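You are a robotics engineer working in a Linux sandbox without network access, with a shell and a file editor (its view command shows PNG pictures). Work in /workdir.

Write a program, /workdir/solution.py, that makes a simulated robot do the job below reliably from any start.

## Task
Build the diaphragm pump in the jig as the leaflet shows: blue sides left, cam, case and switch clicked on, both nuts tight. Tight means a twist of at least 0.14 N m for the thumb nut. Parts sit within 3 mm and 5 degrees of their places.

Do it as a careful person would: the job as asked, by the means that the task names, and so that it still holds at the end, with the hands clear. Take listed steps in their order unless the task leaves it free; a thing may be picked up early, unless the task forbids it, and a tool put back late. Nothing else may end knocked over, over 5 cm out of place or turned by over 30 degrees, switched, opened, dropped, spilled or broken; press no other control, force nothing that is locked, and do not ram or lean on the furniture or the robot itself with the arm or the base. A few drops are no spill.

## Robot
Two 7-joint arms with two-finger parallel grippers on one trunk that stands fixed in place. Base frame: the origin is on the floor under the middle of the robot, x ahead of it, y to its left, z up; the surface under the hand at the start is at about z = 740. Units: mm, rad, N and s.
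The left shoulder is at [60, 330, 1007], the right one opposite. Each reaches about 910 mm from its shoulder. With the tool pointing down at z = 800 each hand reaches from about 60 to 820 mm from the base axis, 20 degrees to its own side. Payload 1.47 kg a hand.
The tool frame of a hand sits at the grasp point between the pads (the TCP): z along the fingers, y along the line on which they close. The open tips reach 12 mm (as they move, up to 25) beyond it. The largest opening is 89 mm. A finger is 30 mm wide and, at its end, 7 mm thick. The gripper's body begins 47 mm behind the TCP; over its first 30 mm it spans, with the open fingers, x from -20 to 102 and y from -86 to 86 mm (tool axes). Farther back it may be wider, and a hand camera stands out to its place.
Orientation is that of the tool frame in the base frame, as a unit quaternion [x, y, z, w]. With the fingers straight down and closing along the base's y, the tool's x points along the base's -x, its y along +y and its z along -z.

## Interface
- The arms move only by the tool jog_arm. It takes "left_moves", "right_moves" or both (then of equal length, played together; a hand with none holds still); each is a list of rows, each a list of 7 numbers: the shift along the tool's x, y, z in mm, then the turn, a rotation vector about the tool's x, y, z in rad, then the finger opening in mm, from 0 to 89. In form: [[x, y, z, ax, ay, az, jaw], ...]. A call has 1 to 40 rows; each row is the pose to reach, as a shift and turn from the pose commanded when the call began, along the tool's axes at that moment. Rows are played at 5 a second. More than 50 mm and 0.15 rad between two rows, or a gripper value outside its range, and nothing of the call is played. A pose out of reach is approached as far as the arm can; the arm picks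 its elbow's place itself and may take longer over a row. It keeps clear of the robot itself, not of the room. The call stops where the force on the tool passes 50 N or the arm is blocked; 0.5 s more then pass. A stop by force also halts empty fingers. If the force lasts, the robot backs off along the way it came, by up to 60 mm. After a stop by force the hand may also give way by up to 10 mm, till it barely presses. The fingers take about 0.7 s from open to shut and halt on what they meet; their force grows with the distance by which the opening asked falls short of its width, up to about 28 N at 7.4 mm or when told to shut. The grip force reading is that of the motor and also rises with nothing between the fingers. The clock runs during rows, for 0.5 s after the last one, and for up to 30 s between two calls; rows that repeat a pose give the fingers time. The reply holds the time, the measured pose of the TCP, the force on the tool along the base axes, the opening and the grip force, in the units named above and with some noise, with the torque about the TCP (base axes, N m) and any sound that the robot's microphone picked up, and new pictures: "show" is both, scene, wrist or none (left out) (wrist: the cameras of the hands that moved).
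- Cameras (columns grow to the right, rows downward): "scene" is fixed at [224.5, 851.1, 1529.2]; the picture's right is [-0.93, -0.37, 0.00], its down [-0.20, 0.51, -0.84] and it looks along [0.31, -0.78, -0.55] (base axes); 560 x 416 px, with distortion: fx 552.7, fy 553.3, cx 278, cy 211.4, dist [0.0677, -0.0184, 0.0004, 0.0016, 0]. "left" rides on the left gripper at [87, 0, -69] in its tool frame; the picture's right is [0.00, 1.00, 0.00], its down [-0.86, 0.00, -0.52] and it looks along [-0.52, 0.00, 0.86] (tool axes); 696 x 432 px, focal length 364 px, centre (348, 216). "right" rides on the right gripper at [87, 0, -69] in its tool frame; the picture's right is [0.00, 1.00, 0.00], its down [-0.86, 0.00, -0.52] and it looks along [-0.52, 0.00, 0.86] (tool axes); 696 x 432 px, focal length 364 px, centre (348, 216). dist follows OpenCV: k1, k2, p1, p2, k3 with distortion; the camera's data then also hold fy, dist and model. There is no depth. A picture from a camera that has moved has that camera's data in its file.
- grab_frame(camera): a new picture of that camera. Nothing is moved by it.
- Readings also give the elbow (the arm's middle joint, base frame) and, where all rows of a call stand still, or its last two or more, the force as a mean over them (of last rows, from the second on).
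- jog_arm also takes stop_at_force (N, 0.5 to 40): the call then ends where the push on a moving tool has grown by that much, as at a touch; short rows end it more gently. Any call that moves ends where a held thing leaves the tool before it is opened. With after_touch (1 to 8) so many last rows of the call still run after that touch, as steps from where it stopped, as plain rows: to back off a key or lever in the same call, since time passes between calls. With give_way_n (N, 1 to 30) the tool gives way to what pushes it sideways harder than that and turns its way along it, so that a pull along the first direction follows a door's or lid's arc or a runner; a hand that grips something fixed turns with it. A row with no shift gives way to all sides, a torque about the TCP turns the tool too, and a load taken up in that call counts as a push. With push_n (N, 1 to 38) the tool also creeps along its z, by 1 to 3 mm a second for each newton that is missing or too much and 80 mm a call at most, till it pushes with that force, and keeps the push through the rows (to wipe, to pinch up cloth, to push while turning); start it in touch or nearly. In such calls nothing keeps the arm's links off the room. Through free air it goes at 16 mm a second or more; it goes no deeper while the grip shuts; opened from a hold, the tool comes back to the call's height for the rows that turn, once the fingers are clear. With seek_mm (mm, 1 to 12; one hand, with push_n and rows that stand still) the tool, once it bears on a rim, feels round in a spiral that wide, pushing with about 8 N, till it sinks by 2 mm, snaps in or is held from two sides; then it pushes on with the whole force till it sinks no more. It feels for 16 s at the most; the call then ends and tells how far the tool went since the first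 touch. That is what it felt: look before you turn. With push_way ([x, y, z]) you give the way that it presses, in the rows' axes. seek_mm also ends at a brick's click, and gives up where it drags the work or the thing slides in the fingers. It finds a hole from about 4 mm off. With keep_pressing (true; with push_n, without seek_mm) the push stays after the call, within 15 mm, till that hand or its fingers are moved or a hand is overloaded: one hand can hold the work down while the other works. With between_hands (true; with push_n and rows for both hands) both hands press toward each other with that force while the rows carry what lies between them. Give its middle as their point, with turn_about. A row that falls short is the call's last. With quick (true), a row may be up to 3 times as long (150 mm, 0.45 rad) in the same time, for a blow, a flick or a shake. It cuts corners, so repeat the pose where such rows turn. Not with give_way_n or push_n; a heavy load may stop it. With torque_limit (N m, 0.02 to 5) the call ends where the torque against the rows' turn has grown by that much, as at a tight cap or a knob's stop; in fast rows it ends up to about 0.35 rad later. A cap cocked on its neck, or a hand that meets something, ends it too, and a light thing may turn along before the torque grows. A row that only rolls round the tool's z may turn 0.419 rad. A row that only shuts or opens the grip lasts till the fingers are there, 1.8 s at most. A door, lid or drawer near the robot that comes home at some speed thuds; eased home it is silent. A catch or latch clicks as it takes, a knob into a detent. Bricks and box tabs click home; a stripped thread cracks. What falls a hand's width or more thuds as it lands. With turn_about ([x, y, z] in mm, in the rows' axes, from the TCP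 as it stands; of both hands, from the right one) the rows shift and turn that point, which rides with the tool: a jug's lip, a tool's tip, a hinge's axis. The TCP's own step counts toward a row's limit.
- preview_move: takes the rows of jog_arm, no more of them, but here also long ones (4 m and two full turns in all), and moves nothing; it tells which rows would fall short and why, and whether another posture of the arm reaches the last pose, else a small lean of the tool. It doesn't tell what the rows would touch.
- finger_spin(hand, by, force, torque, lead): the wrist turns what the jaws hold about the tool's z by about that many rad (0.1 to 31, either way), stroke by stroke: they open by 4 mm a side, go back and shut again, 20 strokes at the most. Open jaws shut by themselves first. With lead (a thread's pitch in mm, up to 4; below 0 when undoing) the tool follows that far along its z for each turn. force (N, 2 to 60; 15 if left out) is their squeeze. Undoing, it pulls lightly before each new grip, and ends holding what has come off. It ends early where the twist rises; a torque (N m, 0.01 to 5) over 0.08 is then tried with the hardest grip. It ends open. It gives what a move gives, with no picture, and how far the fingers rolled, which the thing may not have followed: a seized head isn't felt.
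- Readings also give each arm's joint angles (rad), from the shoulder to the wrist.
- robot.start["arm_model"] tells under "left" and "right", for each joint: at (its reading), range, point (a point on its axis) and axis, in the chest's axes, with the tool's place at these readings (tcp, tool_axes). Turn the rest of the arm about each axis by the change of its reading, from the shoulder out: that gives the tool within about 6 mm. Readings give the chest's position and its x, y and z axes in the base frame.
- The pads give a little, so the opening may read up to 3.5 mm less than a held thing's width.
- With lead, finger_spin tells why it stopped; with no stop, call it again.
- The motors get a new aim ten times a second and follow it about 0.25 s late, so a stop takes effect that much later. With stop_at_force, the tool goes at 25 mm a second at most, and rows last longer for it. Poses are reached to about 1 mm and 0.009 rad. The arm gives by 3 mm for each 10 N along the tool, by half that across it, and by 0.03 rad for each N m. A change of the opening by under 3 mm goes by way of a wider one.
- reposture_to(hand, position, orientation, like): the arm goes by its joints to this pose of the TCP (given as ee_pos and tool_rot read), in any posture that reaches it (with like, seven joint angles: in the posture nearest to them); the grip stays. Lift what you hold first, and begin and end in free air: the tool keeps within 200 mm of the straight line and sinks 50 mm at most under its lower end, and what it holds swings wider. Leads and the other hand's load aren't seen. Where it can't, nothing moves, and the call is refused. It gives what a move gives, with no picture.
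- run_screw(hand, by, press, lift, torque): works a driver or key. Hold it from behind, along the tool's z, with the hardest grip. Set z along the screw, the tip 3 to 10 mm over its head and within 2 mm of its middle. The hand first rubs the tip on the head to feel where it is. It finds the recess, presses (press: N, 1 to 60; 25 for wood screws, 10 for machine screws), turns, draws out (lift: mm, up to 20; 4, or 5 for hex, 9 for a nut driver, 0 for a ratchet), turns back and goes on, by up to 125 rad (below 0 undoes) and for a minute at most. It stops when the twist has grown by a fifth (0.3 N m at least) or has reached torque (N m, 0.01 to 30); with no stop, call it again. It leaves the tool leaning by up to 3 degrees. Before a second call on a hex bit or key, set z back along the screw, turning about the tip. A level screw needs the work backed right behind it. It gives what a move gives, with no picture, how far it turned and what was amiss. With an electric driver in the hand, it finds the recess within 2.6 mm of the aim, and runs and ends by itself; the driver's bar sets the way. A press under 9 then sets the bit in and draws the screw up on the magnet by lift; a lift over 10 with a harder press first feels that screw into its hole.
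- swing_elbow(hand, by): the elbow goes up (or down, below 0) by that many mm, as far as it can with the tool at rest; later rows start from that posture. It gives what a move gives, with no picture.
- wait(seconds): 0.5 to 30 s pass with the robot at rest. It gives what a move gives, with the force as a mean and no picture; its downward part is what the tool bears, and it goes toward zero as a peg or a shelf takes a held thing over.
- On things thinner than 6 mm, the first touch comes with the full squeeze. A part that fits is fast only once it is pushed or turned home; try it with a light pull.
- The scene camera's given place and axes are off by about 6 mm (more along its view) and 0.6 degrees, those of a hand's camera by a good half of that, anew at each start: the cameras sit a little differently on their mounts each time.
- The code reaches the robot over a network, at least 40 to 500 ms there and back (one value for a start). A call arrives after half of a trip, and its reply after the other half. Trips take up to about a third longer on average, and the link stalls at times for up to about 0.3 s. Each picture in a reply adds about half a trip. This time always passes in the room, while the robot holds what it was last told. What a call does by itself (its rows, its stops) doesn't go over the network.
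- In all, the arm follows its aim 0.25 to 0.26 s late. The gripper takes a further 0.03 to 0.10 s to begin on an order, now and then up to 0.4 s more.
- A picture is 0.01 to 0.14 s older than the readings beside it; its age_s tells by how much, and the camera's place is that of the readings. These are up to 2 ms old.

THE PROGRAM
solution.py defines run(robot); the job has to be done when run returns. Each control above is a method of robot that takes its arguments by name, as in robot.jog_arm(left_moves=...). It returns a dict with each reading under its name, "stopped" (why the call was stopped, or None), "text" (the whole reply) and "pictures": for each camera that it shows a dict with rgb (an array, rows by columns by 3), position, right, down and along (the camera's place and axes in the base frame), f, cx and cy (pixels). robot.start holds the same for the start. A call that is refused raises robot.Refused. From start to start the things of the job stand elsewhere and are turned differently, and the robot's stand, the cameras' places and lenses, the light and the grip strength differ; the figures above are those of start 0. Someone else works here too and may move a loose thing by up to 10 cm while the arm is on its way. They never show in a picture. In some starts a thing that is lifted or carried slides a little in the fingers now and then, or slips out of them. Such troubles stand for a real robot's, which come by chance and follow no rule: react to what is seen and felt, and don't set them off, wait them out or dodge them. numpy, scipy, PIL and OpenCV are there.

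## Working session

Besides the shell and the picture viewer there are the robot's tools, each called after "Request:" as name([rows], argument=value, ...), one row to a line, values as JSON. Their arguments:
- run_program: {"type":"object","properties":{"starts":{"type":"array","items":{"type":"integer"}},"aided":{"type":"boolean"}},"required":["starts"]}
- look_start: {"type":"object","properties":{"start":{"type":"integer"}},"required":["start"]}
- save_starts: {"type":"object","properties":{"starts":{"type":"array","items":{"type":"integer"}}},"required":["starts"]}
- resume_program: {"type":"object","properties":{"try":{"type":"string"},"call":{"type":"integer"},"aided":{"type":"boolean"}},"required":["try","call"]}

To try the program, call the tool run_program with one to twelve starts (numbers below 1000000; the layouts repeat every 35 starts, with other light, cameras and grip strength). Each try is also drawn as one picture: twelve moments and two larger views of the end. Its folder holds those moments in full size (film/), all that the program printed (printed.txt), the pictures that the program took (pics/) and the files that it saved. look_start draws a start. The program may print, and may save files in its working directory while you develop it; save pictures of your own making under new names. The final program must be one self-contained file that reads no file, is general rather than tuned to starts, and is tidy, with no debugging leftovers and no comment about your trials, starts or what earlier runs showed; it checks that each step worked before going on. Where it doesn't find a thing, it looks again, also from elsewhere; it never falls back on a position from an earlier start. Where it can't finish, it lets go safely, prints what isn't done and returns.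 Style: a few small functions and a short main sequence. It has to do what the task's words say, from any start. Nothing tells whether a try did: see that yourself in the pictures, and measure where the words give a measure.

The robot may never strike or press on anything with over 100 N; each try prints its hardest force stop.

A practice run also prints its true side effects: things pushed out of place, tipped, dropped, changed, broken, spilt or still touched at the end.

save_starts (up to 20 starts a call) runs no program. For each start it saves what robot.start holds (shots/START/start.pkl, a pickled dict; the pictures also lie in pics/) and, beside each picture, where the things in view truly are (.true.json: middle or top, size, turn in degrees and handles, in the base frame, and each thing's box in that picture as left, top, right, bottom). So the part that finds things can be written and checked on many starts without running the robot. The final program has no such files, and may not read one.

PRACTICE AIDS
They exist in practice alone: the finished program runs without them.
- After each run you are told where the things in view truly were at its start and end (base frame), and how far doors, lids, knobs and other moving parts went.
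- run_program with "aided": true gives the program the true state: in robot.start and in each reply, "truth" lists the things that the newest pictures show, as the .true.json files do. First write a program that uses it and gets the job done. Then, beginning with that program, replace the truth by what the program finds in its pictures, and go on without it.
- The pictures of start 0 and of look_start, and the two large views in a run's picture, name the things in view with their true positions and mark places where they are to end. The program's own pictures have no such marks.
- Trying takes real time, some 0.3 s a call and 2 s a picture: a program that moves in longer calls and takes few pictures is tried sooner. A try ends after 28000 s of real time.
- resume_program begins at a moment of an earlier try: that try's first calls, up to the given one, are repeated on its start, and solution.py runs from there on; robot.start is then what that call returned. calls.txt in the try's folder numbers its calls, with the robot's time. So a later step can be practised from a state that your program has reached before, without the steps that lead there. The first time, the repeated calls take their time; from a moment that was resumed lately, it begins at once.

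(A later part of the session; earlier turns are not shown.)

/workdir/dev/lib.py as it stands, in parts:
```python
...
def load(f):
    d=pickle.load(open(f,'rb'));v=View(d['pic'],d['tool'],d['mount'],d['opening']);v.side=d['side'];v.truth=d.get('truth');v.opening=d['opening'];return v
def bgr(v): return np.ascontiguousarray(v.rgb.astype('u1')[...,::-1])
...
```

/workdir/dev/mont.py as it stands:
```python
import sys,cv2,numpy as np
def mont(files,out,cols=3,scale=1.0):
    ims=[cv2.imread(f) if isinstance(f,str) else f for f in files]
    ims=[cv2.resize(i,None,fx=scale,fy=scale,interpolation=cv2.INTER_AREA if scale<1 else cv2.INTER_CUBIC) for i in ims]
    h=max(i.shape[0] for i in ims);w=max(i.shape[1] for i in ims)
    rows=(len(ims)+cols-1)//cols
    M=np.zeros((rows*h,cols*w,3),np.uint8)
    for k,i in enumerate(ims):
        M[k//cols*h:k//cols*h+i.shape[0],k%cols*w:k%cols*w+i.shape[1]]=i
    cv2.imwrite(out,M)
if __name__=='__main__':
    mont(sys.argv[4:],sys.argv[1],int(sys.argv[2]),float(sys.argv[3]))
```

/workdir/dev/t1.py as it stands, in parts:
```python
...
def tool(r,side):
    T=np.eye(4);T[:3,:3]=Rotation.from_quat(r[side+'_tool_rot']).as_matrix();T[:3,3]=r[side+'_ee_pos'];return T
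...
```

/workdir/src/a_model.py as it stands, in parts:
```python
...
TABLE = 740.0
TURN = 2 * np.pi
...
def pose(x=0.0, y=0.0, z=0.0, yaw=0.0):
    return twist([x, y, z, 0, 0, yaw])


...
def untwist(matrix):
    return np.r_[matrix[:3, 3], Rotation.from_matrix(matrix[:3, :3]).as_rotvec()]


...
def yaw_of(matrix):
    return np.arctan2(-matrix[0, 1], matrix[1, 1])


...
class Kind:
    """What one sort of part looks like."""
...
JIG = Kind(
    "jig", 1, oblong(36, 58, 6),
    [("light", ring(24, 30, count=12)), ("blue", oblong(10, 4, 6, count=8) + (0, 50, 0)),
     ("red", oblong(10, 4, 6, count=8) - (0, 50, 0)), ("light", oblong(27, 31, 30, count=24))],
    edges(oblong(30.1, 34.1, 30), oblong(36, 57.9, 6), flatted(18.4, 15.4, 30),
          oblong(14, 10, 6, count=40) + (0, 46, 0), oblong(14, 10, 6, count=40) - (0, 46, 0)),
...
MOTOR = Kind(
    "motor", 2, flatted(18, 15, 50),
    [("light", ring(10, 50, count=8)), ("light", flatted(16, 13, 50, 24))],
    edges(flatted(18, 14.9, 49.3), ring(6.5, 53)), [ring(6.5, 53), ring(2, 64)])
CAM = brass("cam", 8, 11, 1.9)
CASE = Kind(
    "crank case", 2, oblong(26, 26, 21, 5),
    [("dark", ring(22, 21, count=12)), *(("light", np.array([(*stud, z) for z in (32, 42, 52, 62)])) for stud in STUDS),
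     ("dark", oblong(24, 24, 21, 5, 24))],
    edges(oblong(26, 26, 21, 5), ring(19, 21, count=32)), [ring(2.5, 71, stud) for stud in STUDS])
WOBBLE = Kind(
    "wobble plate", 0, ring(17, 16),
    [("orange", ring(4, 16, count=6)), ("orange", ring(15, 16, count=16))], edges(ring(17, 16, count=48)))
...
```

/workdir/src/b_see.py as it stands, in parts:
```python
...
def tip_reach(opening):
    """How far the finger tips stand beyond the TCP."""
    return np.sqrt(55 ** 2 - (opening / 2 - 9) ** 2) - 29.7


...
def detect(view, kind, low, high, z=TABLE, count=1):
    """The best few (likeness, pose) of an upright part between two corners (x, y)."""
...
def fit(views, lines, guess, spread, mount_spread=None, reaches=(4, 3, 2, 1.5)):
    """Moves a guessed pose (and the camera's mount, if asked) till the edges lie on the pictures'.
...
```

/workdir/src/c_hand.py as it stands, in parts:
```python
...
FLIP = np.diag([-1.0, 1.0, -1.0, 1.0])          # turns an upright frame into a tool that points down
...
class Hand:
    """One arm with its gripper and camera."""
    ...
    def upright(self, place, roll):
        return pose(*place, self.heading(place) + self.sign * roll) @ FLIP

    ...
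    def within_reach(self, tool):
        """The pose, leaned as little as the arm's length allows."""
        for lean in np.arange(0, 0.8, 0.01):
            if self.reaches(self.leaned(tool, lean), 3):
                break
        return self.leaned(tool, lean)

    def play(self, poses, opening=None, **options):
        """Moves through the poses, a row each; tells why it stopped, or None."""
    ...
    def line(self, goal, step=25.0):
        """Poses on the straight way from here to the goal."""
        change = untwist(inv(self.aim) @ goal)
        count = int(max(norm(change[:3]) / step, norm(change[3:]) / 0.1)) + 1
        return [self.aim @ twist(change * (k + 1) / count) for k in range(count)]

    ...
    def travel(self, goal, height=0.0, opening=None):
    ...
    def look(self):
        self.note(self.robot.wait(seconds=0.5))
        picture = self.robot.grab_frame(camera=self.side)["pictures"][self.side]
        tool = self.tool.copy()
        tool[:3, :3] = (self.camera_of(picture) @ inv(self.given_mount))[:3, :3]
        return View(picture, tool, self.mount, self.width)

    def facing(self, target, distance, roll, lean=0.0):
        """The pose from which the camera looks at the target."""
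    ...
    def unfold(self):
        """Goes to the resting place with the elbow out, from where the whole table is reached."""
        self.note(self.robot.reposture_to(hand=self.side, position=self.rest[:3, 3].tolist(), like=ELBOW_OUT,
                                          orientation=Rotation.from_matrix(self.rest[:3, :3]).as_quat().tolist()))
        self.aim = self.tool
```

View /workdir/view/a.png

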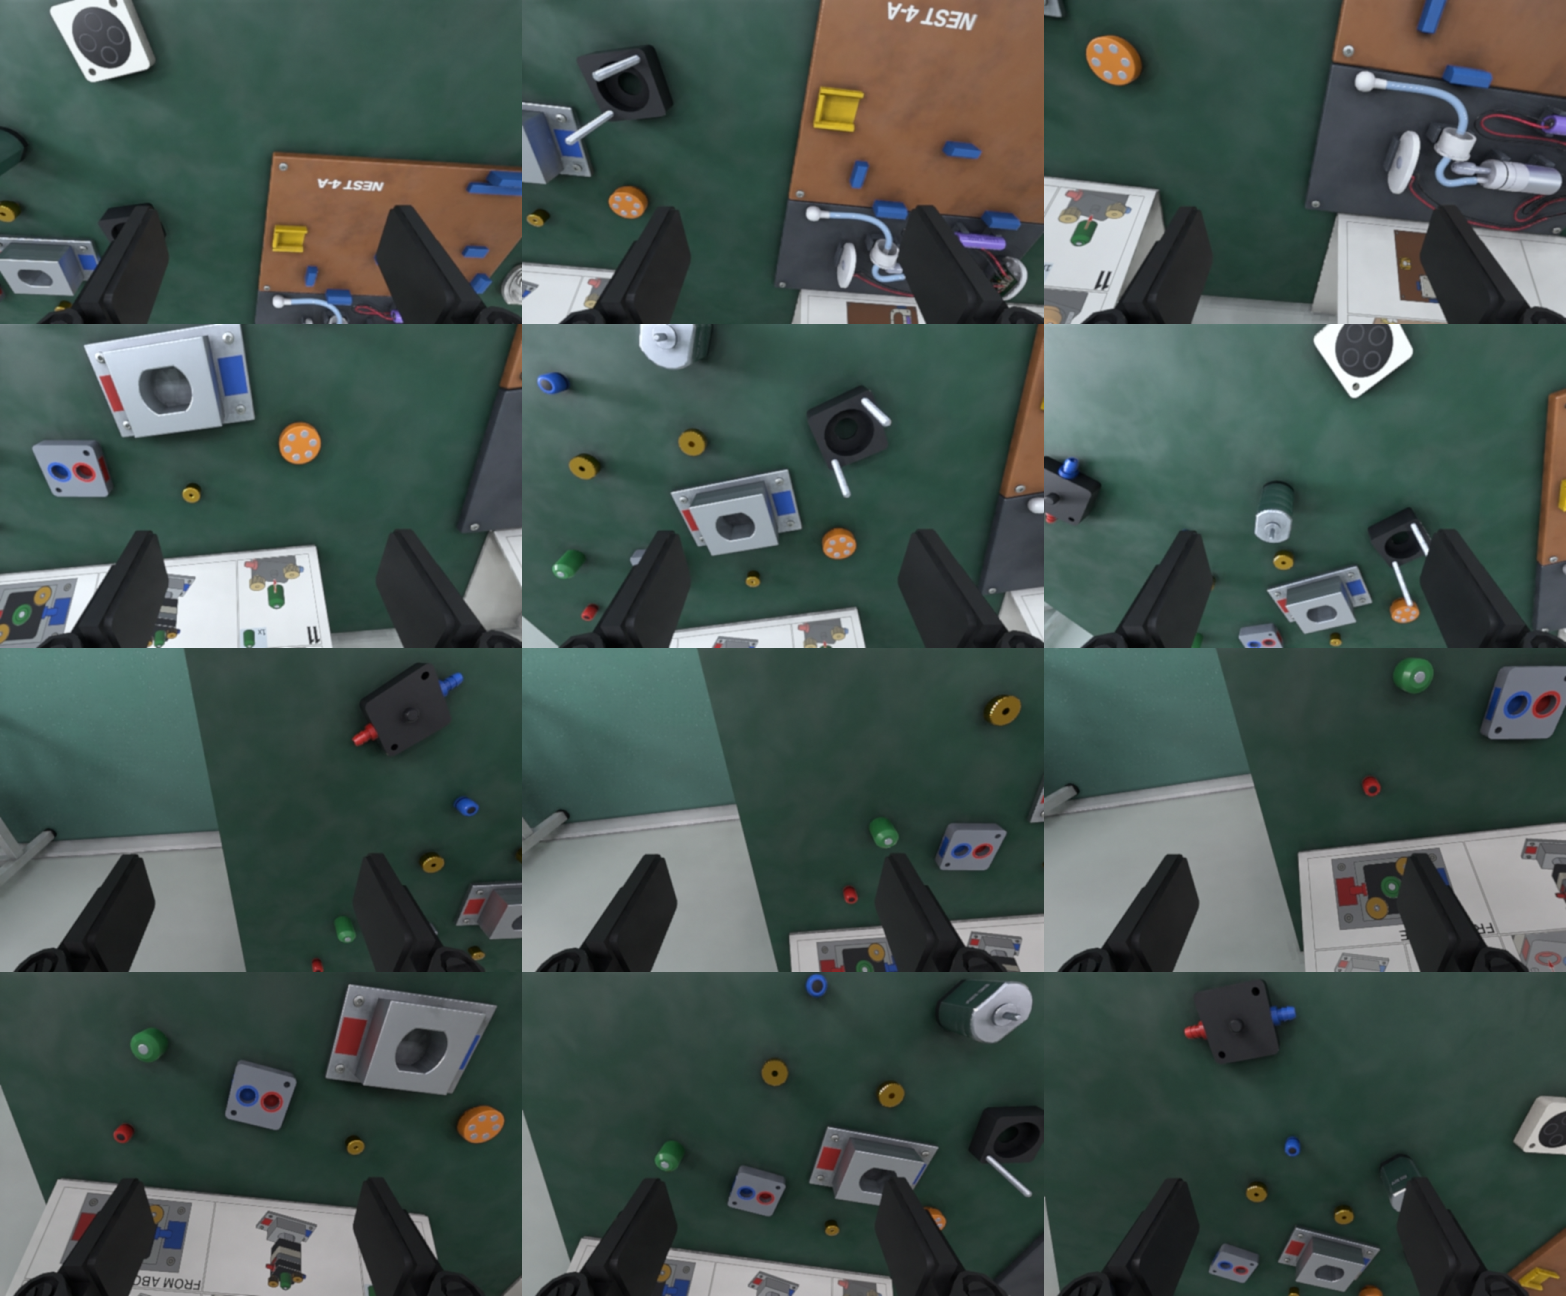

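```bash
cd /workdir; head -14 runs/007_start4/calls.txt | cut -c1-200; cat > dev/harness.py <<'E'


# ---- dev harness
import pickle, io, base64, zlib, time, traceback
np.set_printoptions(precision=2, suppress=True, linewidth=190)
LOG = open('log.txt', 'w')
def log(*a):
    print(*a, file=LOG, flush=True)
class Proxy:
    def __init__(self, robot, n=0):
        self._r, self.n, self.start, self.Refused, self.last, self.truth = robot, n, robot.start, robot.Refused, robot.start, {}
    def __getattr__(self, name):
        f = getattr(self._r, name)
        def call(**kw):
            self.n += 1
            r = f(**kw)
            if 'left_ee_pos' in r: self.last = r
            side = kw.get('hand') or ('left' if 'left_moves' in kw else 'right' if 'right_moves' in kw else None)
            opts = {k: v for k, v in kw.items() if not k.endswith('_moves')}
            if side and name not in ('preview_move', 'reposture_to') and (opts or r.get('stopped') or VERBOSE):
                extra = [l for l in r['text'].split('\n') if not l.startswith(('left_', 'right_', 'time_s', 'chest'))]
                log(f'   #{self.n} t{r["time_s"]:.0f} {name} {side} {opts} pos', np.array(r[side + '_ee_pos']), 'F', np.array(r[side + '_force']), 'T', np.array(r[side + '_wrist_torque']), 'w', r[side + '_width'], 'g', r[side + '_grasp_force'], '|', ' '.join(extra)[:400])
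            return r
        return call
VERBOSE = False
_robot = [None]
def save(name, obj):
    named = {id(v): k for k, v in globals().items() if isinstance(v, Kind) or (isinstance(v, type) and v.__module__ == Kind.__module__)}
    class P(pickle.Pickler):
        def persistent_id(self, o):
            return 'robot' if o is _robot[0] else named.get(id(o))
        def reducer_override(self, o):
            if id(type(o)) in named and not isinstance(o, (Kind, Proxy)):
                return type(o).__new__ if False else object.__new__, (type(o),), {k: v for k, v in o.__dict__.items() if k not in ('colours',) or True}
            return NotImplemented
    b = io.BytesIO(); P(b).dump((_robot[0].n, _n[0], obj))
    open(f'st_{name}_{_robot[0].n}.pkl', 'wb').write(zlib.compress(b.getvalue(), 1))
    log(f'== saved {name} at call {_robot[0].n}')
def restore(path):
    class U(pickle.Unpickler):
        def persistent_load(self, k):
            return _robot[0] if k == 'robot' else globals()[k]
    _robot[0].n, _n[0], obj = U(io.BytesIO(zlib.decompress(open(path, 'rb').read()))).load()
    return obj
_n = [0]
_look = Hand.look
def _logged_look(self, *a, **k):
    v = _look(self, *a, **k); _n[0] += 1
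    pickle.dump(dict(side=self.side, pic=dict(rgb=v.rgb.astype('u1'), f=v.focal, cx=v.centre[0] + .5, cy=v.centre[1] + .5), tool=v.tool, mount=v.mount, opening=self.width, truth=self.reply.get('truth')), open(f'v{_n[0]:03d}.pkl', 'wb'))
    log(f'   view {_n[0]} {self.side} call {_robot[0].n}')
    return v
Hand.look = _logged_look
def wrap(robot):
    _robot[0] = Proxy(robot)
    return _robot[0]
E
cat > dev/x0.py <<'E'

import json
def truth_of(name, s=17):
    return [t for t in json.load(open(f'/workdir/shots/{s}/pics/000_scene.true.json'))['things'][:12] if name in t['name']]
def run(robot):
    robot = wrap(robot)
    hands = [Hand(robot, s) for s in ('left', 'right')]
    for h in hands: h.unfold()
    jigs = []
    for h in hands:
        h.travel(h.within_reach(h.upright((520, 50 * h.sign, 900), 0.25)))
        sc, jig = detect(h.look(), JIG, (450, -250), (800, 300))[0]
        V = []
        for roll, dist, lean in ((.2, 250, 0), (.2, 180, 0.3), (.9, 180, 0), (1.8, 190, -0.2), (1.8, 230, 0.2), (3.0, 180, 0)):
            h.travel(h.facing(jig[:3, 3] + (0, 0, 25), dist, roll, lean), 860); V.append(h.look())
        jig = detect(V[0], JIG, (450, -250), (800, 300))[0][1]
        jig, h.mount, met = fit(V, JIG.edges, jig, [8, 8, 2, .003, .003, .1], [4, 4, 4, .008, .008, .008], reaches=(12, 8, 6, 4, 3, 2, 1.5))
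        log(h.side, untwist(jig), met); jigs.append(jig)
        h.travel(h.rest, 900)
    save('cal', dict(hands=hands, jigs=jigs))
E
cat > dev/b.sh <<'E'
#!/bin/sh
cd /workdir; cat src/a_model.py src/b_see.py src/c_hand.py dev/harness.py "$@" > solution.py; python -m py_compile solution.py
E
chmod +x dev/b.sh; dev/b.sh dev/x0.py
```

```text
1 4.6 s reposture_to
2 9.4 s reposture_to
3 12.6 s jog_arm
4 13.9 s wait
5 14.2 s grab_frame
6 17.5 s jog_arm
7 18.9 s wait
8 19.2 s grab_frame
9 22.1 s jog_arm
10 23.4 s wait
11 23.8 s grab_frame
12 27.2 s jog_arm
13 28.6 s wait
14 28.9 s grab_frame
```

Request:
run_program(starts=[17], aided=true)

```text
start 17: the program ran to its end; ended at 97 s after 48 calls; force stops 0; side effects: none; picture: runs/008_start17/film.png
truly, at the start (base frame, mm): large motor middle [581.0, -147.0, 772.0], turned -167.0 degrees; wobble plate middle [671.0, 69.0, 748.0], turned 80.0 degrees; diaphragm holder middle [473.0, 26.0, 747.0], turned 2.0 degrees; valve plate middle [593.0, -245.0, 746.0], turned -8.0 degrees; blue inlet valve middle [664.0, 234.0, 748.0], turned 18.0 degrees; red outlet valve middle [526.0, -102.0, 748.0], turned 91.0 degrees; pump head middle [700.0, -178.0, 751.0], turned -130.0 degrees; brass cam middle [533.0, 98.0, 745.0], turned -111.0 degrees; crank case middle [634.0, 159.0, 775.0], turned -76.0 degrees; thumb nut middle [563.0, -87.0, 747.0], turned -178.0 degrees; thumb nut middle [617.0, -80.0, 747.0], turned 100.0 degrees; pressure switch middle [372.0, -151.0, 753.0], turned -121.0 degrees; short intake tube middle [662.0, 365.0, 760.0]; leaded lamp plate middle [717.0, 355.0, 770.0], turned -90.0 degrees; piped bottle collar middle [693.0, 392.0, 770.0], turned -90.0 degrees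; short feed tube middle [719.0, 400.0, 773.0]
truly, at the end (base frame, mm): large motor middle [581.0, -147.0, 772.0], turned -167.0 degrees; wobble plate middle [671.0, 69.0, 748.0], turned 80.0 degrees; diaphragm holder middle [473.0, 26.0, 747.0], turned 2.0 degrees; valve plate middle [593.0, -245.0, 746.0], turned -8.0 degrees; blue inlet valve middle [664.0, 234.0, 748.0], turned 18.0 degrees; red outlet valve middle [526.0, -102.0, 748.0], turned 91.0 degrees; pump head middle [700.0, -178.0, 751.0], turned -130.0 degrees; brass cam middle [533.0, 98.0, 745.0], turned -111.0 degrees; crank case middle [634.0, 159.0, 775.0], turned -76.0 degrees; thumb nut middle [563.0, -87.0, 747.0], turned -178.0 degrees; thumb nut middle [617.0, -80.0, 747.0], turned 100.0 degrees; pressure switch middle [372.0, -151.0, 753.0], turned -121.0 degrees; short intake tube middle [662.0, 365.0, 760.0]; piped intake weight middle [657.0, 314.0, 757.0], turned 90.0 degrees; piped bottle collar middle [693.0, 392.0, 770.0], turned -90.0 degrees; black cell wire middle [686.0, 467.0, 757.0]
```

```bash
cd /workdir; cat runs/008_start17/log.txt | grep -v view; ls runs/008_start17/*.pkl | grep st_; cat > dev/xlib.py <<'E'

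import json
def truth_of(name, s=17):
    return [t for t in json.load(open(f'/workdir/shots/{s}/pics/000_scene.true.json'))['things'][:12] if name in t['name']]
def told(h, name):
    for t in h.reply.get('truth') or []:
        if name in t['name']: log('      truth', t['name'], t['centre'], t.get('yaw'), t.get('tilt'), t.get('foot_top_z'))
def locate(h, kind, xy, roll=0.3):
    V = []
    for r, d in ((roll, 170), (roll + 1.0, 140)):
        h.travel(h.facing(np.r_[xy[:2], TABLE + kind.height], d, r), 900); V.append(h.look())
    sc, P = detect(V[0], kind, np.subtract(xy[:2], 30), np.add(xy[:2], 30))[0]
    Q, _, met = fit(V, kind.edges, P, [2, 2, .3, .001, .001, .05 if kind.symmetry else 1e-6])
    log(kind.name, 'detect', round(sc, 2), untwist(P), 'fit', untwist(Q), round(met, 2))
    return Q
def grip_for(h, P, seat, kind, tipz, width, angles, want=1.0):
    best = None
    for a in angles:
        g = pose(0, 0, tipz + tip_reach(width), a) @ FLIP
        turns = [pose(yaw=TURN * k / kind.symmetry) for k in range(kind.symmetry)] if kind.symmetry else [pose(yaw=y) for y in np.arange(0, TURN, .1)]
        for t in turns:
            r0, r1 = h.roll(P @ t @ g), h.roll(seat @ g)
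            if 0.0 < r0 < 5.0 and 0.0 < r1 < 5.0:
                c = abs(r0 - want) * .3 + abs(r1 - want)
                if best is None or c < best[0]: best = (c, P @ t, g)
    return best[1:]
def pick(h, P, g, width, extra=14):
    h.travel(pose(0, 0, 45) @ P @ g, 900, width + extra)
    h.play(h.line(P @ g, 12) + [P @ g], stop_at_force=8)
    v0 = h.look()
    h.play([h.aim] * 4, max(0, width - 12), show='none')
    v1 = h.look()
    held = inv(h.tool) @ P
    h.play(h.line(pose(0, 0, 40) @ h.aim, 15), show='none')
    return held, v0, v1
def in_hand(h, kind, held):
    v = h.look()
    Q, _, met = fit([v], kind.edges, v.tool @ held, [1.5, 1.5, .5, .01, .01, .03 if kind.symmetry else 1e-6])
    new = inv(v.tool) @ Q
    log('   in hand', untwist(inv(held) @ new), round(met, 2), 'held at', new[:3, 3], 'width', h.width)
    return new
def peek(h, target, roll=0.3, lean=0.7, d=170):
    h.travel(h.facing(np.array(target, float), d, roll, lean), 950, 89); v = h.look(); return v
E
cat > dev/x1.py <<'E'

def run(robot):
    robot = wrap(robot)
    S = restore('/workdir/runs/008_start17/st_cal_48.pkl')
    L, R = S['hands']; jig = pose(*np.mean([j[:3, 3] for j in S['jigs']], 0), np.mean([yaw_of(j) for j in S['jigs']])); jig[2, 3] = 740
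    S['jig'] = jig
    h = R
    P = locate(h, MOTOR, truth_of('motor')[0]['centre'])
    seat = jig @ pose(0, 0, 6)
    P, g = grip_for(h, P, seat, MOTOR, 30, 30, (np.pi / 2, -np.pi / 2))
    held, *_ = pick(h, P, g, 30)
    held = in_hand(h, MOTOR, held)
    above = pose(0, 0, 24 + 4) @ seat @ inv(held)
    h.travel(pose(0, 0, 15) @ above, 920)
    h.play(h.line(above, 6) + [above] * 2, show='none')
    log('part at', untwist(h.tool @ held)); held = in_hand(h, MOTOR, held); told(h, 'motor')
    save('motor_above', S | dict(held=held))
    h.play([h.aim] * 2, push_n=10, seek_mm=4)
    log('part at', untwist(h.tool @ held)); in_hand(h, MOTOR, held); told(h, 'motor')
    h.play([h.aim] * 3, 46, show='none')
    h.play(h.line(pose(0, 0, 50) @ h.aim, 15), show='none')
    h.look(); told(h, 'motor')
    h.travel(h.rest, 920)
    save('motor', S)
    h = L
    P = locate(h, CAM, truth_of('cam')[0]['centre'])
    seat = jig @ pose(0, 0, 59)
    P, g = grip_for(h, P, seat, CAM, 2, 16, (0.0, np.pi / 2, np.pi, -np.pi / 2), .3)
    held, *_ = pick(h, P, g, 16)
    held = in_hand(h, CAM, held)
    above = pose(0, 0, 11 + 3) @ seat @ inv(held)
    h.travel(pose(0, 0, 15) @ above, 900)
    h.play(h.line(above, 6) + [above] * 2, show='none')
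    log('part at', untwist(h.tool @ held)); held = in_hand(h, CAM, held); told(h, 'cam')
    save('cam_above', S | dict(held=held))
    h.play([h.aim] * 2, push_n=20, seek_mm=4)
    log('part at', untwist(h.tool @ held)); in_hand(h, CAM, held); told(h, 'cam')
    h.play([h.aim] * 3, 30, show='none')
    h.play(h.line(pose(0, 0, 50) @ h.aim, 15), show='none')
    h.look(); told(h, 'cam')
    save('cam', S)
E
dev/b.sh dev/xlib.py dev/x1.py
```

```text
left [609.84  25.13 739.35   0.    -0.     0.  ] 0.5903954802259888
right [609.82  25.17 740.14   0.    -0.     0.  ] 0.594632768361582
== saved cal at call 48
runs/008_start17/st_cal_48.pkl
```

Request:
resume_program(try="008_start17", call=48, aided=true)

```text
start 17: the program ran to its end; ended at 197 s after 55 calls; force stops 0; side effects: none; picture: runs/009_start17/film.png
truly, at the start (base frame, mm): large motor middle [581.0, -147.0, 772.0], turned -167.0 degrees; wobble plate middle [671.0, 69.0, 748.0], turned 80.0 degrees; diaphragm holder middle [473.0, 26.0, 747.0], turned 2.0 degrees; valve plate middle [593.0, -245.0, 746.0], turned -8.0 degrees; blue inlet valve middle [664.0, 234.0, 748.0], turned 18.0 degrees; red outlet valve middle [526.0, -102.0, 748.0], turned 91.0 degrees; pump head middle [700.0, -178.0, 751.0], turned -130.0 degrees; brass cam middle [533.0, 98.0, 745.0], turned -111.0 degrees; crank case middle [634.0, 159.0, 775.0], turned -76.0 degrees; thumb nut middle [563.0, -87.0, 747.0], turned -178.0 degrees; thumb nut middle [617.0, -80.0, 747.0], turned 100.0 degrees; pressure switch middle [372.0, -151.0, 753.0], turned -121.0 degrees; short intake tube middle [662.0, 365.0, 760.0]; leaded lamp plate middle [717.0, 355.0, 770.0], turned -90.0 degrees; piped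 bottle collar middle [693.0, 392.0, 770.0], turned -90.0 degrees; short feed tube middle [719.0, 400.0, 773.0]
truly, at the end (base frame, mm): large motor middle [610.0, 25.0, 778.0], turned 89.0 degrees; wobble plate middle [671.0, 69.0, 748.0], turned 80.0 degrees; diaphragm holder middle [473.0, 26.0, 747.0], turned 2.0 degrees; valve plate middle [593.0, -245.0, 746.0], turned -8.0 degrees; blue inlet valve middle [664.0, 234.0, 748.0], turned 18.0 degrees; red outlet valve middle [526.0, -102.0, 748.0], turned 91.0 degrees; pump head middle [700.0, -178.0, 751.0], turned -130.0 degrees; brass cam middle [610.0, 25.0, 805.0], turned -110.0 degrees; crank case middle [634.0, 159.0, 775.0], turned -76.0 degrees; thumb nut middle [563.0, -87.0, 747.0], turned -178.0 degrees; thumb nut middle [617.0, -80.0, 747.0], turned 100.0 degrees; pressure switch middle [372.0, -151.0, 753.0], turned -121.0 degrees; pump leaflet middle [876.0, 41.0, 873.0], turned -93.0 degrees; piped intake weight middle [657.0, 314.0, 757.0], turned 90.0 degrees; short intake tube middle [662.0, 365.0, 760.0]; short feed tube middle [719.0, 400.0, 773.0]
```

```bash
cd /workdir; cat runs/009_start17/log.txt | grep -v '  view' | cut -c1-520; head -3 runs/009_start17/calls.txt; tail -2 runs/009_start17/calls.txt; cat > dev/mv.py <<'E'
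exec(open('/workdir/dev/lib.py').read())
run=sys.argv[1];ks=[int(a) for a in sys.argv[4:]]
mont([bgr(load(glob.glob(f'runs/{run}*')[0]+f'/v{k:03d}.pkl')) for k in ks],'view/a.png',int(sys.argv[2]),float(sys.argv[3]))
E
grep view runs/009_start17/log.txt | tr '\n' ' '; python dev/mv.py 009 3 0.8 17 19 20 21 25 27 28 29 30
```

```text
motor detect 0.91 [ 580.1  -146.66  740.      0.      0.      1.8 ] fit [ 580.95 -146.58  739.7     0.      0.      1.8 ] 0.62
   #56 t116 jog_arm right {'stop_at_force': 8} pos [ 580.  -147.   794.6] F [-0.2 -0.7 -0.5] T [0.01 0.   0.02] w 43.7 g 0.2 | right joints allow a turn about the tool's z of: [6.283, -0.698]
   #59 t119 jog_arm right {'show': 'none'} pos [ 580.  -146.8  794.9] F [-0.5  2.2 -0.5] T [0.06 0.01 0.04] w 30.2 g 28.2 | right joints allow a turn about the tool's z of: [6.283, -0.698]
   #62 t122 jog_arm right {'show': 'none'} pos [ 580.7 -147.1  834.7] F [ 0.2  0.2 -2. ] T [-0.01  0.01  0.  ] w 30.2 g 28.1 | right joints allow a turn about the tool's z of: [5.934, -0.698]
   in hand [ 0.02 -0.64  0.05 -0.   -0.    0.  ] 0.4 held at [-1.62 -0.11 55.16] width 30.2
   #66 t133 jog_arm right {'show': 'none'} pos [610.3  25.7 828.7] F [-0.6  0.7 -1.2] T [-0.05 -0.05  0.01] w 30.2 g 27.9 | right joints allow a turn about the tool's z of: [4.014, -2.443]
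part at [610.52  24.08 773.54  -0.    -0.01   0.  ]
   in hand [-0.04  0.05  0.22 -0.01  0.    0.  ] 0.58 held at [-1.57 -0.15 54.94] width 30.2
      truth large motor [610.0, 24.0, 806.0] 90.0 0 [774.0, 838.0]
== saved motor_above at call 68
   #69 t141 jog_arm right {'push_n': 10, 'seek_mm': 4} pos [609.2  25.7 801.2] F [ 0.4  1.1 -3. ] T [ 0.02 -0.01  0.02] w 30.2 g 27.7 | right joints allow a turn about the tool's z of: [4.363, -2.618] the right tool went since the first touch: [-1.5, -0.4, 0.2] stopped in row 2 (right hand): it sank and bears again, or is held from two sides; the commanded pose is now the measured one
part at [609.9   24.67 746.26  -0.01  -0.01  -0.01]
   in hand [-0.07 -0.35 -0.16 -0.    0.   -0.  ] 0.62 held at [-1.92 -0.22 55.09] width 30.2
      truth large motor [609.0, 25.0, 778.0] 89.0 1 [746.0, 811.0]
   #72 t143 jog_arm right {'show': 'none'} pos [609.2  25.7 801.4] F [-0.8  0.   0. ] T [ 0.   -0.02  0.  ] w 46.5 g 0.1 | right joints allow a turn about the tool's z of: [4.363, -2.618]
   #73 t145 jog_arm right {'show': 'none'} pos [608.8  24.7 850.7] F [0.4 0.1 0. ] T [-0.02 -0.01  0.01] w 46.5 g 0.1 | right joints allow a turn about the tool's z of: [4.014, -2.618]
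      truth large motor [610.0, 25.0, 778.0] 90.0 0 [746.0, 810.0]
== saved motor at call 76
cam detect 1.0 [531.68  99.3  740.     0.     0.     0.  ] fit [532.74  98.23 739.14   0.    -0.     0.  ] 0.57
   #84 t174 jog_arm left {'stop_at_force': 8} pos [532.4  97.6 767.2] F [ 0.8 -0.1  0.6] T [-0.06  0.01 -0.01] w 29.5 g 0.0 | left joints allow a turn about the tool's z of: [0.873, -6.283]
   #87 t178 jog_arm left {'show': 'none'} pos [532.5  97.7 767.3] F [0.  0.8 0.6] T [-0.04  0.    0.02] w 15.5 g 28.0 | left joints allow a turn about the tool's z of: [0.873, -6.283]
   #90 t180 jog_arm left {'show': 'none'} pos [533.1  98.  807.2] F [ 0.1  0.3 -0.6] T [-0.01 -0.01  0.01] w 15.5 g 27.9 | left joints allow a turn about the tool's z of: [0.873, -5.76]
   in hand [-0.26 -0.46  0.29  0.   -0.01 -0.  ] 0.66 held at [ 0.11  0.05 27.87] width 15.5
   #94 t187 jog_arm left {'show': 'none'} pos [611.8  25.2 840.3] F [-0.4  0.3  0.3] T [ 0.    0.   -0.02] w 15.5 g 27.9 | left joints allow a turn about the tool's z of: [0.873, -5.585]
part at [611.41  25.2  812.43  -0.     0.     0.  ]
   in hand [-0.17 -0.13  0.35  0.   -0.01  0.  ] 0.72 held at [ 0.29 -0.08 27.52] width 15.5
      truth brass cam [612.0, 25.0, 819.0] -102.0 1 [813.0, 825.0]
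== saved cam_above at call 96
   #97 t192 jog_arm left {'push_n': 20, 'seek_mm': 4} pos [610.4  24.8 823.7] F [0.7 0.8 0.9] T [-0.02  0.04 -0.03] w 14.9 g 27.7 | left joints allow a turn about the tool's z of: [0.873, -5.934] the left tool went since the first touch: [-1.0, 0.1, -3.2] heard: snap stopped in row 2 (left hand): it sank and bears again, or is held from two sides; the commanded pose is now the measured one
part at [609.89  24.88 796.18   0.01  -0.01   0.01]
   in hand [ 1.63 -0.44  0.37 -0.   -0.01  0.  ] 0.5 held at [-1.34 -0.52 27.13] width 14.9
      truth brass cam [610.0, 25.0, 805.0] -110.0 0 [799.0, 810.0]
   #100 t194 jog_arm left {'show': 'none'} pos [610.4  24.8 823.7] F [0.1 0.8 0. ] T [ 0.   -0.02 -0.02] w 30.1 g 0.0 | left joints allow a turn about the tool's z of: [0.873, -5.934]
   #101 t196 jog_arm left {'show': 'none'} pos [609.6  24.2 873.4] F [0.3 0.7 0.2] T [0.01 0.   0.02] w 30.1 g 0.1 | left joints allow a turn about the tool's z of: [0.873, -5.585]
      truth brass cam [610.0, 25.0, 805.0] -110.0 0 [799.0, 810.0]
== saved cam at call 103
1 3.7 s reposture_to
2 7.8 s reposture_to
3 12.6 s jog_arm
102 196.9 s wait
103 197.0 s grab_frame
   view 15 right call 51    view 16 right call 54    view 17 right call 58    view 18 right call 61    view 19 right call 64    view 20 right call 68    view 21 right call 71    view 22 right call 75    view 23 left call 79    view 24 left call 82    view 25 left call 86    view 26 left call 89    view 27 left call 92    view 28 left call 96    view 29 left call 99    view 30 left call 103 
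```

View /workdir/view/a.png

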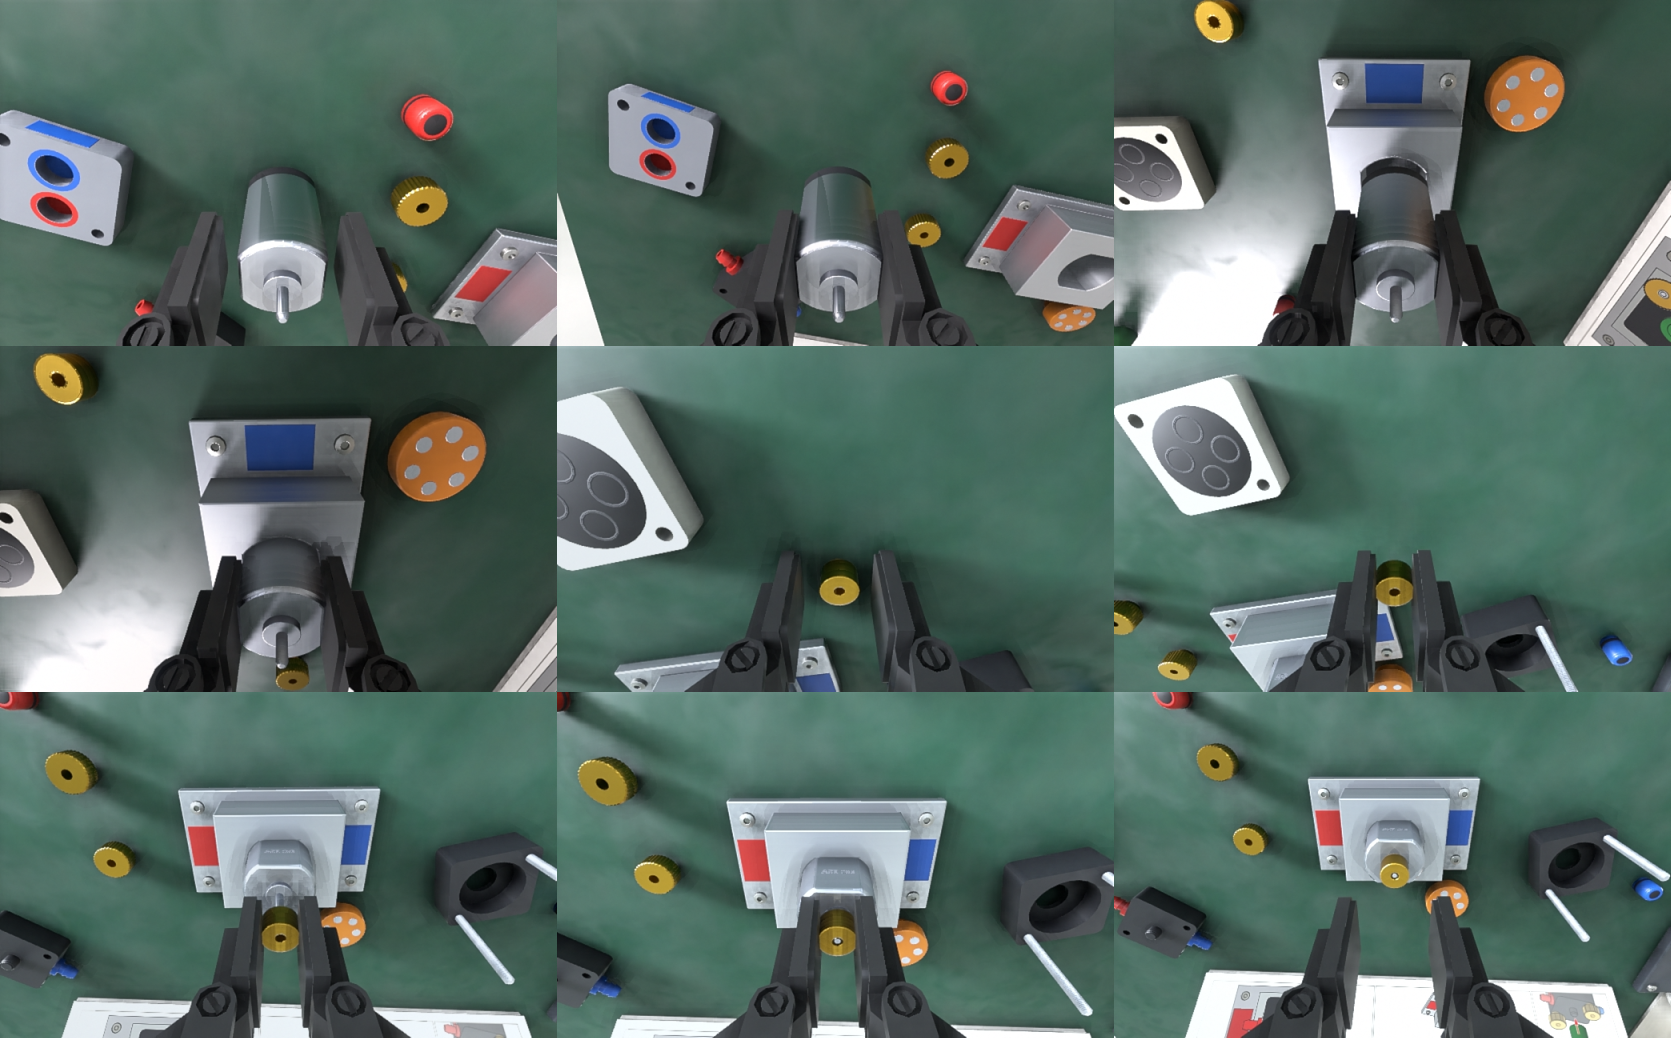

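```bash
cd /workdir; sed -i "s/if not l.startswith(('left_', 'right_', 'time_s', 'chest'))/if not l.startswith(('left_', 'right_', 'time_s', 'chest', 'left joints', 'right joints'))/" dev/harness.py
cat >> dev/xlib.py <<'E'
def fit_part(S, h, kind, name, seat, entry, tipz, width, angles, push, want=.3, k=0, peeker=None, rel=14, seek=4):
    P = locate(h, kind, truth_of(name)[k]['centre'])
    P, g = grip_for(h, P, seat, kind, tipz, width, angles, want)
    held, *_ = pick(h, P, g, width)
    held = in_hand(h, kind, held)
    above = pose(0, 0, entry + 3 - seat[2, 3]) @ seat @ inv(held)
    h.travel(pose(0, 0, 15) @ above, 930)
    h.play(h.line(above, 6) + [above] * 2, show='none')
    log('part at', untwist(h.tool @ held)); held = in_hand(h, kind, held); told(h, name)
    save(name + '_above', S | dict(held=held))
    h.play([h.aim] * 2, push_n=push, seek_mm=seek)
    log('part at', untwist(h.tool @ held)); in_hand(h, kind, held); told(h, name)
    h.play([h.aim] * 3, width + rel, show='none')
    h.play(h.line(pose(0, 0, 70) @ h.aim, 15), show='none')
    h.look(); told(h, name)
    save(name, S)
E
cat > dev/x1.py <<'E'

def run(robot):
    robot = wrap(robot); robot.n = 0
    S = restore('/workdir/runs/009_start17/st_cam_103.pkl')
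    L, R = S['hands']; jig = S['jig']
    Q = (0.0, np.pi / 2, np.pi, -np.pi / 2)
    fit_part(S, L, CASE, 'crank', jig @ pose(0, 0, 50), 810, 10, 52, Q, 20)
    peek(L, (610, 25, 800), .3, .0, 130); peek(L, (610, 25, 800), .3, .6, 150)
    peek(L, (671, 69, 748), 0.0, .75, 130);peek(L, (671, 69, 748), 1.0, .75, 130)
    fit_part(S, L, WOBBLE, 'wobble', jig @ pose(0, 0, 60), 812, 9, 34, (np.pi / 4, -3 * np.pi / 4)[::-1] + (3 * np.pi / 4, -np.pi / 4)[:0], 8) if False else None
    fit_part(S, L, WOBBLE, 'wobble', jig @ pose(0, 0, 60), 812, 9, 34, (-np.pi / 4, 3 * np.pi / 4), 8, rel=8)
    peek(L, (610, 25, 810), .3, .0, 140); peek(L, (610, 25, 810), .3, .7, 160)
    save('wob', S)
E
dev/b.sh dev/xlib.py dev/x1.py
```

```text
(no output)
```

Request:
resume_program(try="009_start17", call=103, aided=true)

```text
start 17: the program crashed; ended at 287 s after 34 calls; force stops 0; side effects: dp motor is still touched; picture: runs/010_start17/film.png
truly, at the start (base frame, mm): large motor middle [581.0, -147.0, 772.0], turned -167.0 degrees; wobble plate middle [671.0, 69.0, 748.0], turned 80.0 degrees; diaphragm holder middle [473.0, 26.0, 747.0], turned 2.0 degrees; valve plate middle [593.0, -245.0, 746.0], turned -8.0 degrees; blue inlet valve middle [664.0, 234.0, 748.0], turned 18.0 degrees; red outlet valve middle [526.0, -102.0, 748.0], turned 91.0 degrees; pump head middle [700.0, -178.0, 751.0], turned -130.0 degrees; brass cam middle [533.0, 98.0, 745.0], turned -111.0 degrees; crank case middle [634.0, 159.0, 775.0], turned -76.0 degrees; thumb nut middle [563.0, -87.0, 747.0], turned -178.0 degrees; thumb nut middle [617.0, -80.0, 747.0], turned 100.0 degrees; pressure switch middle [372.0, -151.0, 753.0], turned -121.0 degrees; short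 intake tube middle [662.0, 365.0, 760.0]; leaded lamp plate middle [717.0, 355.0, 770.0], turned -90.0 degrees; piped bottle collar middle [693.0, 392.0, 770.0], turned -90.0 degrees; short feed tube middle [719.0, 400.0, 773.0]
truly, at the end (base frame, mm): large motor middle [610.0, 25.0, 778.0], turned 92.0 degrees; wobble plate middle [671.0, 69.0, 748.0], turned 80.0 degrees; diaphragm holder middle [473.0, 26.0, 747.0], turned 2.0 degrees; valve plate middle [593.0, -245.0, 746.0], turned -8.0 degrees; blue inlet valve middle [664.0, 234.0, 748.0], turned 18.0 degrees; red outlet valve middle [526.0, -102.0, 748.0], turned 91.0 degrees; pump head middle [700.0, -178.0, 751.0], turned -130.0 degrees; brass cam middle [610.0, 25.0, 805.0], turned -108.0 degrees; crank case middle [638.0, 155.0, 775.0], turned -54.0 degrees; thumb nut middle [563.0, -87.0, 747.0], turned -178.0 degrees; thumb nut middle [617.0, -80.0, 747.0], turned 100.0 degrees; pressure switch middle [372.0, -151.0, 753.0], turned -121.0 degrees; pump leaflet middle [876.0, 41.0, 873.0], turned -93.0 degrees; leaded lamp plate middle [717.0, 355.0, 770.0], turned -90.0 degrees; piped bottle collar middle [693.0, 392.0, 770.0], turned -90.0 degrees; short feed tube middle [719.0, 400.0, 773.0]
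Traceback (most recent call last):
  File "solution.py", line 600, in run
    peek(L, (671, 69, 748), 0.0, .75, 130);peek(L, (671, 69, 748), 1.0, .75, 130)
    ~~~~^^^^^^^^^^^^^^^^^^^^^^^^^^^^^^^^^^
  File "solution.py", line 575, in peek
    h.travel(h.facing(np.array(target, float), d, roll, lean), 950, 89); v = h.look(); return v
    ~~~~~~~~^^^^^^^^^^^^^^^^^^^^^^^^^^^^^^^^^^^^^^^^^^^^^^^^^^^^^^^^^^^
  File "solution.py", line 451, in travel
    raise Trouble(f"the {self.side} hand did not get where it was going")
<run_path>.Trouble: the left hand did not get where it was going
```

```bash
cd /workdir; cat runs/010_start17/log.txt | grep -v '  view' | cut -c1-420; grep view runs/010_start17/log.txt | awk '{printf "%s ", $2}'; cat runs/010_start17/printed.txt | tail -5
```

```text
crank case detect 0.74 [632.86 159.98 740.     0.     0.     0.25] fit [633.42 159.   739.71   0.     0.     0.24] 0.3
   #111 t229 jog_arm left {'stop_at_force': 8} pos [633.5 155.  777.9] F [-0.4 -1.1  6. ] T [-0.27 -0.03  0.01] w 67.2 g 2.5 | 
   #114 t232 jog_arm left {'show': 'none'} pos [635.4 157.4 784.3] F [-1.6  2.4 17.4] T [0.06 0.18 0.01] w 40.5 g 3.6 | 
   #117 t235 jog_arm left {'show': 'none'} pos [633.8 157.7 793.6] F [-0.6  0.   0.8] T [0.05 0.   0.  ] w 39.5 g 0.7 | stopped in row 3 (left hand): the held thing left the tool; the commanded pose is now the measured one
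   in hand [-0.79 -0.99  0.25 -0.   -0.01  0.03] 0.09 held at [ 2.84  1.2  44.31] width 39.5
   #121 t242 jog_arm left {'show': 'none'} pos [613.6  23.7 856. ] F [ 0.5  1.2 -0.1] T [0.   0.   0.04] w 39.5 g 0.0 | 
part at [610.52  24.79 811.7   -0.     0.01   0.  ]
   in hand [ 0.3  -0.51  0.01  0.    0.    0.  ] 0.07 held at [ 2.53  0.7  44.3 ] width 39.5
      truth crank case [638.0, 155.0, 775.0] -54.0 0 [740.0, 811.0]
== saved crank_above at call 123
   #124 t264 jog_arm left {'push_n': 20, 'seek_mm': 4} pos [615.6  22.3 793.9] F [0.6 1.3 6.7] T [ 0.04 -0.03  0.  ] w 39.5 g 2.1 | the left tool went since the first touch: [2.3, -0.9, -0.1]
part at [613.09  23.08 749.6    0.     0.    -0.01]
   in hand [-1.31  0.26 -0.18  0.    0.   -0.03] 0.11 held at [ 3.85  0.93 44.48] width 39.5
      truth crank case [638.0, 155.0, 775.0] -54.0 0 [740.0, 811.0]
   #127 t268 jog_arm left {'show': 'none'} pos [615.6  22.6 794.1] F [ 0.  -0.1  0.4] T [ 0.   -0.01 -0.01] w 66.3 g 0.1 | 
   #128 t270 jog_arm left {'show': 'none'} pos [613.3  22.7 858.7] F [ 0.1 -0.8 -0.3] T [ 0.    0.01 -0.01] w 66.3 g 0.1 | 
      truth crank case [638.0, 155.0, 775.0] -54.0 0 [740.0, 811.0]
== saved crank at call 130
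31 32 33 34 35 36 37 38 39 40     h.travel(h.facing(np.array(target, float), d, roll, lean), 950, 89); v = h.look(); return v
    ~~~~~~~~^^^^^^^^^^^^^^^^^^^^^^^^^^^^^^^^^^^^^^^^^^^^^^^^^^^^^^^^^^^
  File "solution.py", line 451, in travel
    raise Trouble(f"the {self.side} hand did not get where it was going")
<run_path>.Trouble: the left hand did not get where it was going
```

```bash
cd /workdir; python dev/mv.py 010 2 1 31 32 33 34
```

```text
(no output)
```

View /workdir/view/a.png

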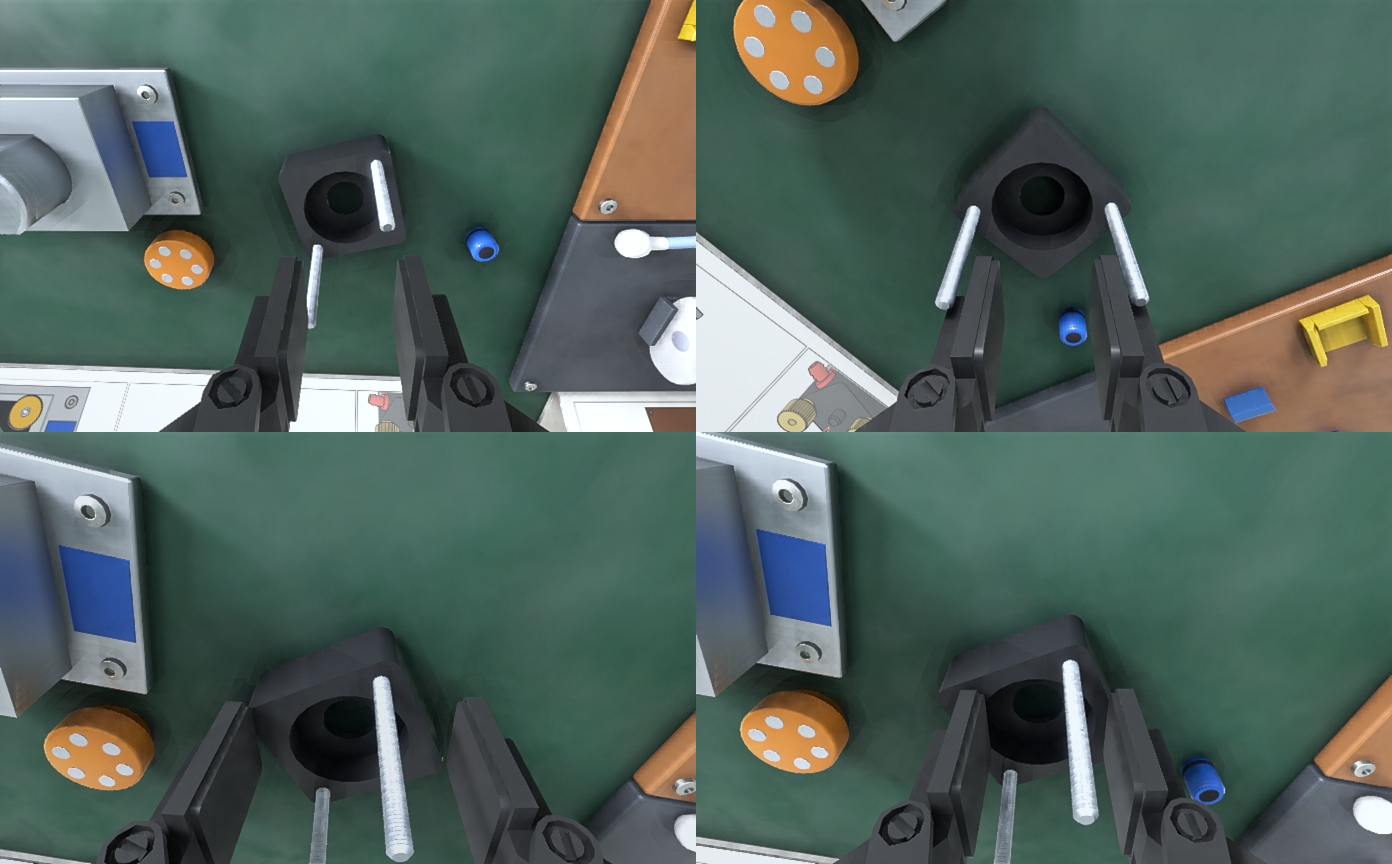

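```bash
cd /workdir; cat > dev/t4.py <<'E'
exec(open('/workdir/dev/lib.py').read())
for k in (31,32,33,34):
    v=load(f'runs/010_start17/v{k:03d}.pkl')
    print(k,v.tool[:3,3],round(np.degrees(yaw_of(v.tool))),v.opening,[(t['centre'],t['yaw'],t['tilt']) for t in v.truth if 'crank' in t['name']])
E
python dev/t4.py; sed -n 103,113p runs/010_start17/calls.txt; ls runs/010_start17/film
```

```text
31 [632.9 161.1 841.2] 1 29.9 [([634.0, 159.0, 775.0], -76.0, 0)]
32 [640.9 172.2 814.2] 58 29.9 [([634.0, 159.0, 775.0], -76.0, 0)]
33 [633.5 155.  777.9] 14 67.2 [([637.0, 155.0, 775.0], -52.0, 0)]
34 [635.4 157.4 784.3] 14 40.5 [([638.0, 155.0, 775.0], -54.0, 0)]
103 209.8 s grab_frame
104 213.0 s jog_arm
105 214.1 s wait
106 214.2 s grab_frame
107 219.6 s jog_arm
108 220.7 s wait
109 220.8 s grab_frame
110 226.0 s jog_arm
111 228.7 s jog_arm
112 229.7 s wait
113 229.8 s grab_frame
00_95s.png
01_101s.png
02_113s.png
03_120s.png
04_153s.png
05_166s.png
06_187s.png
07_198s.png
08_221s.png
09_233s.png
10_281s.png
11_287s.png
```

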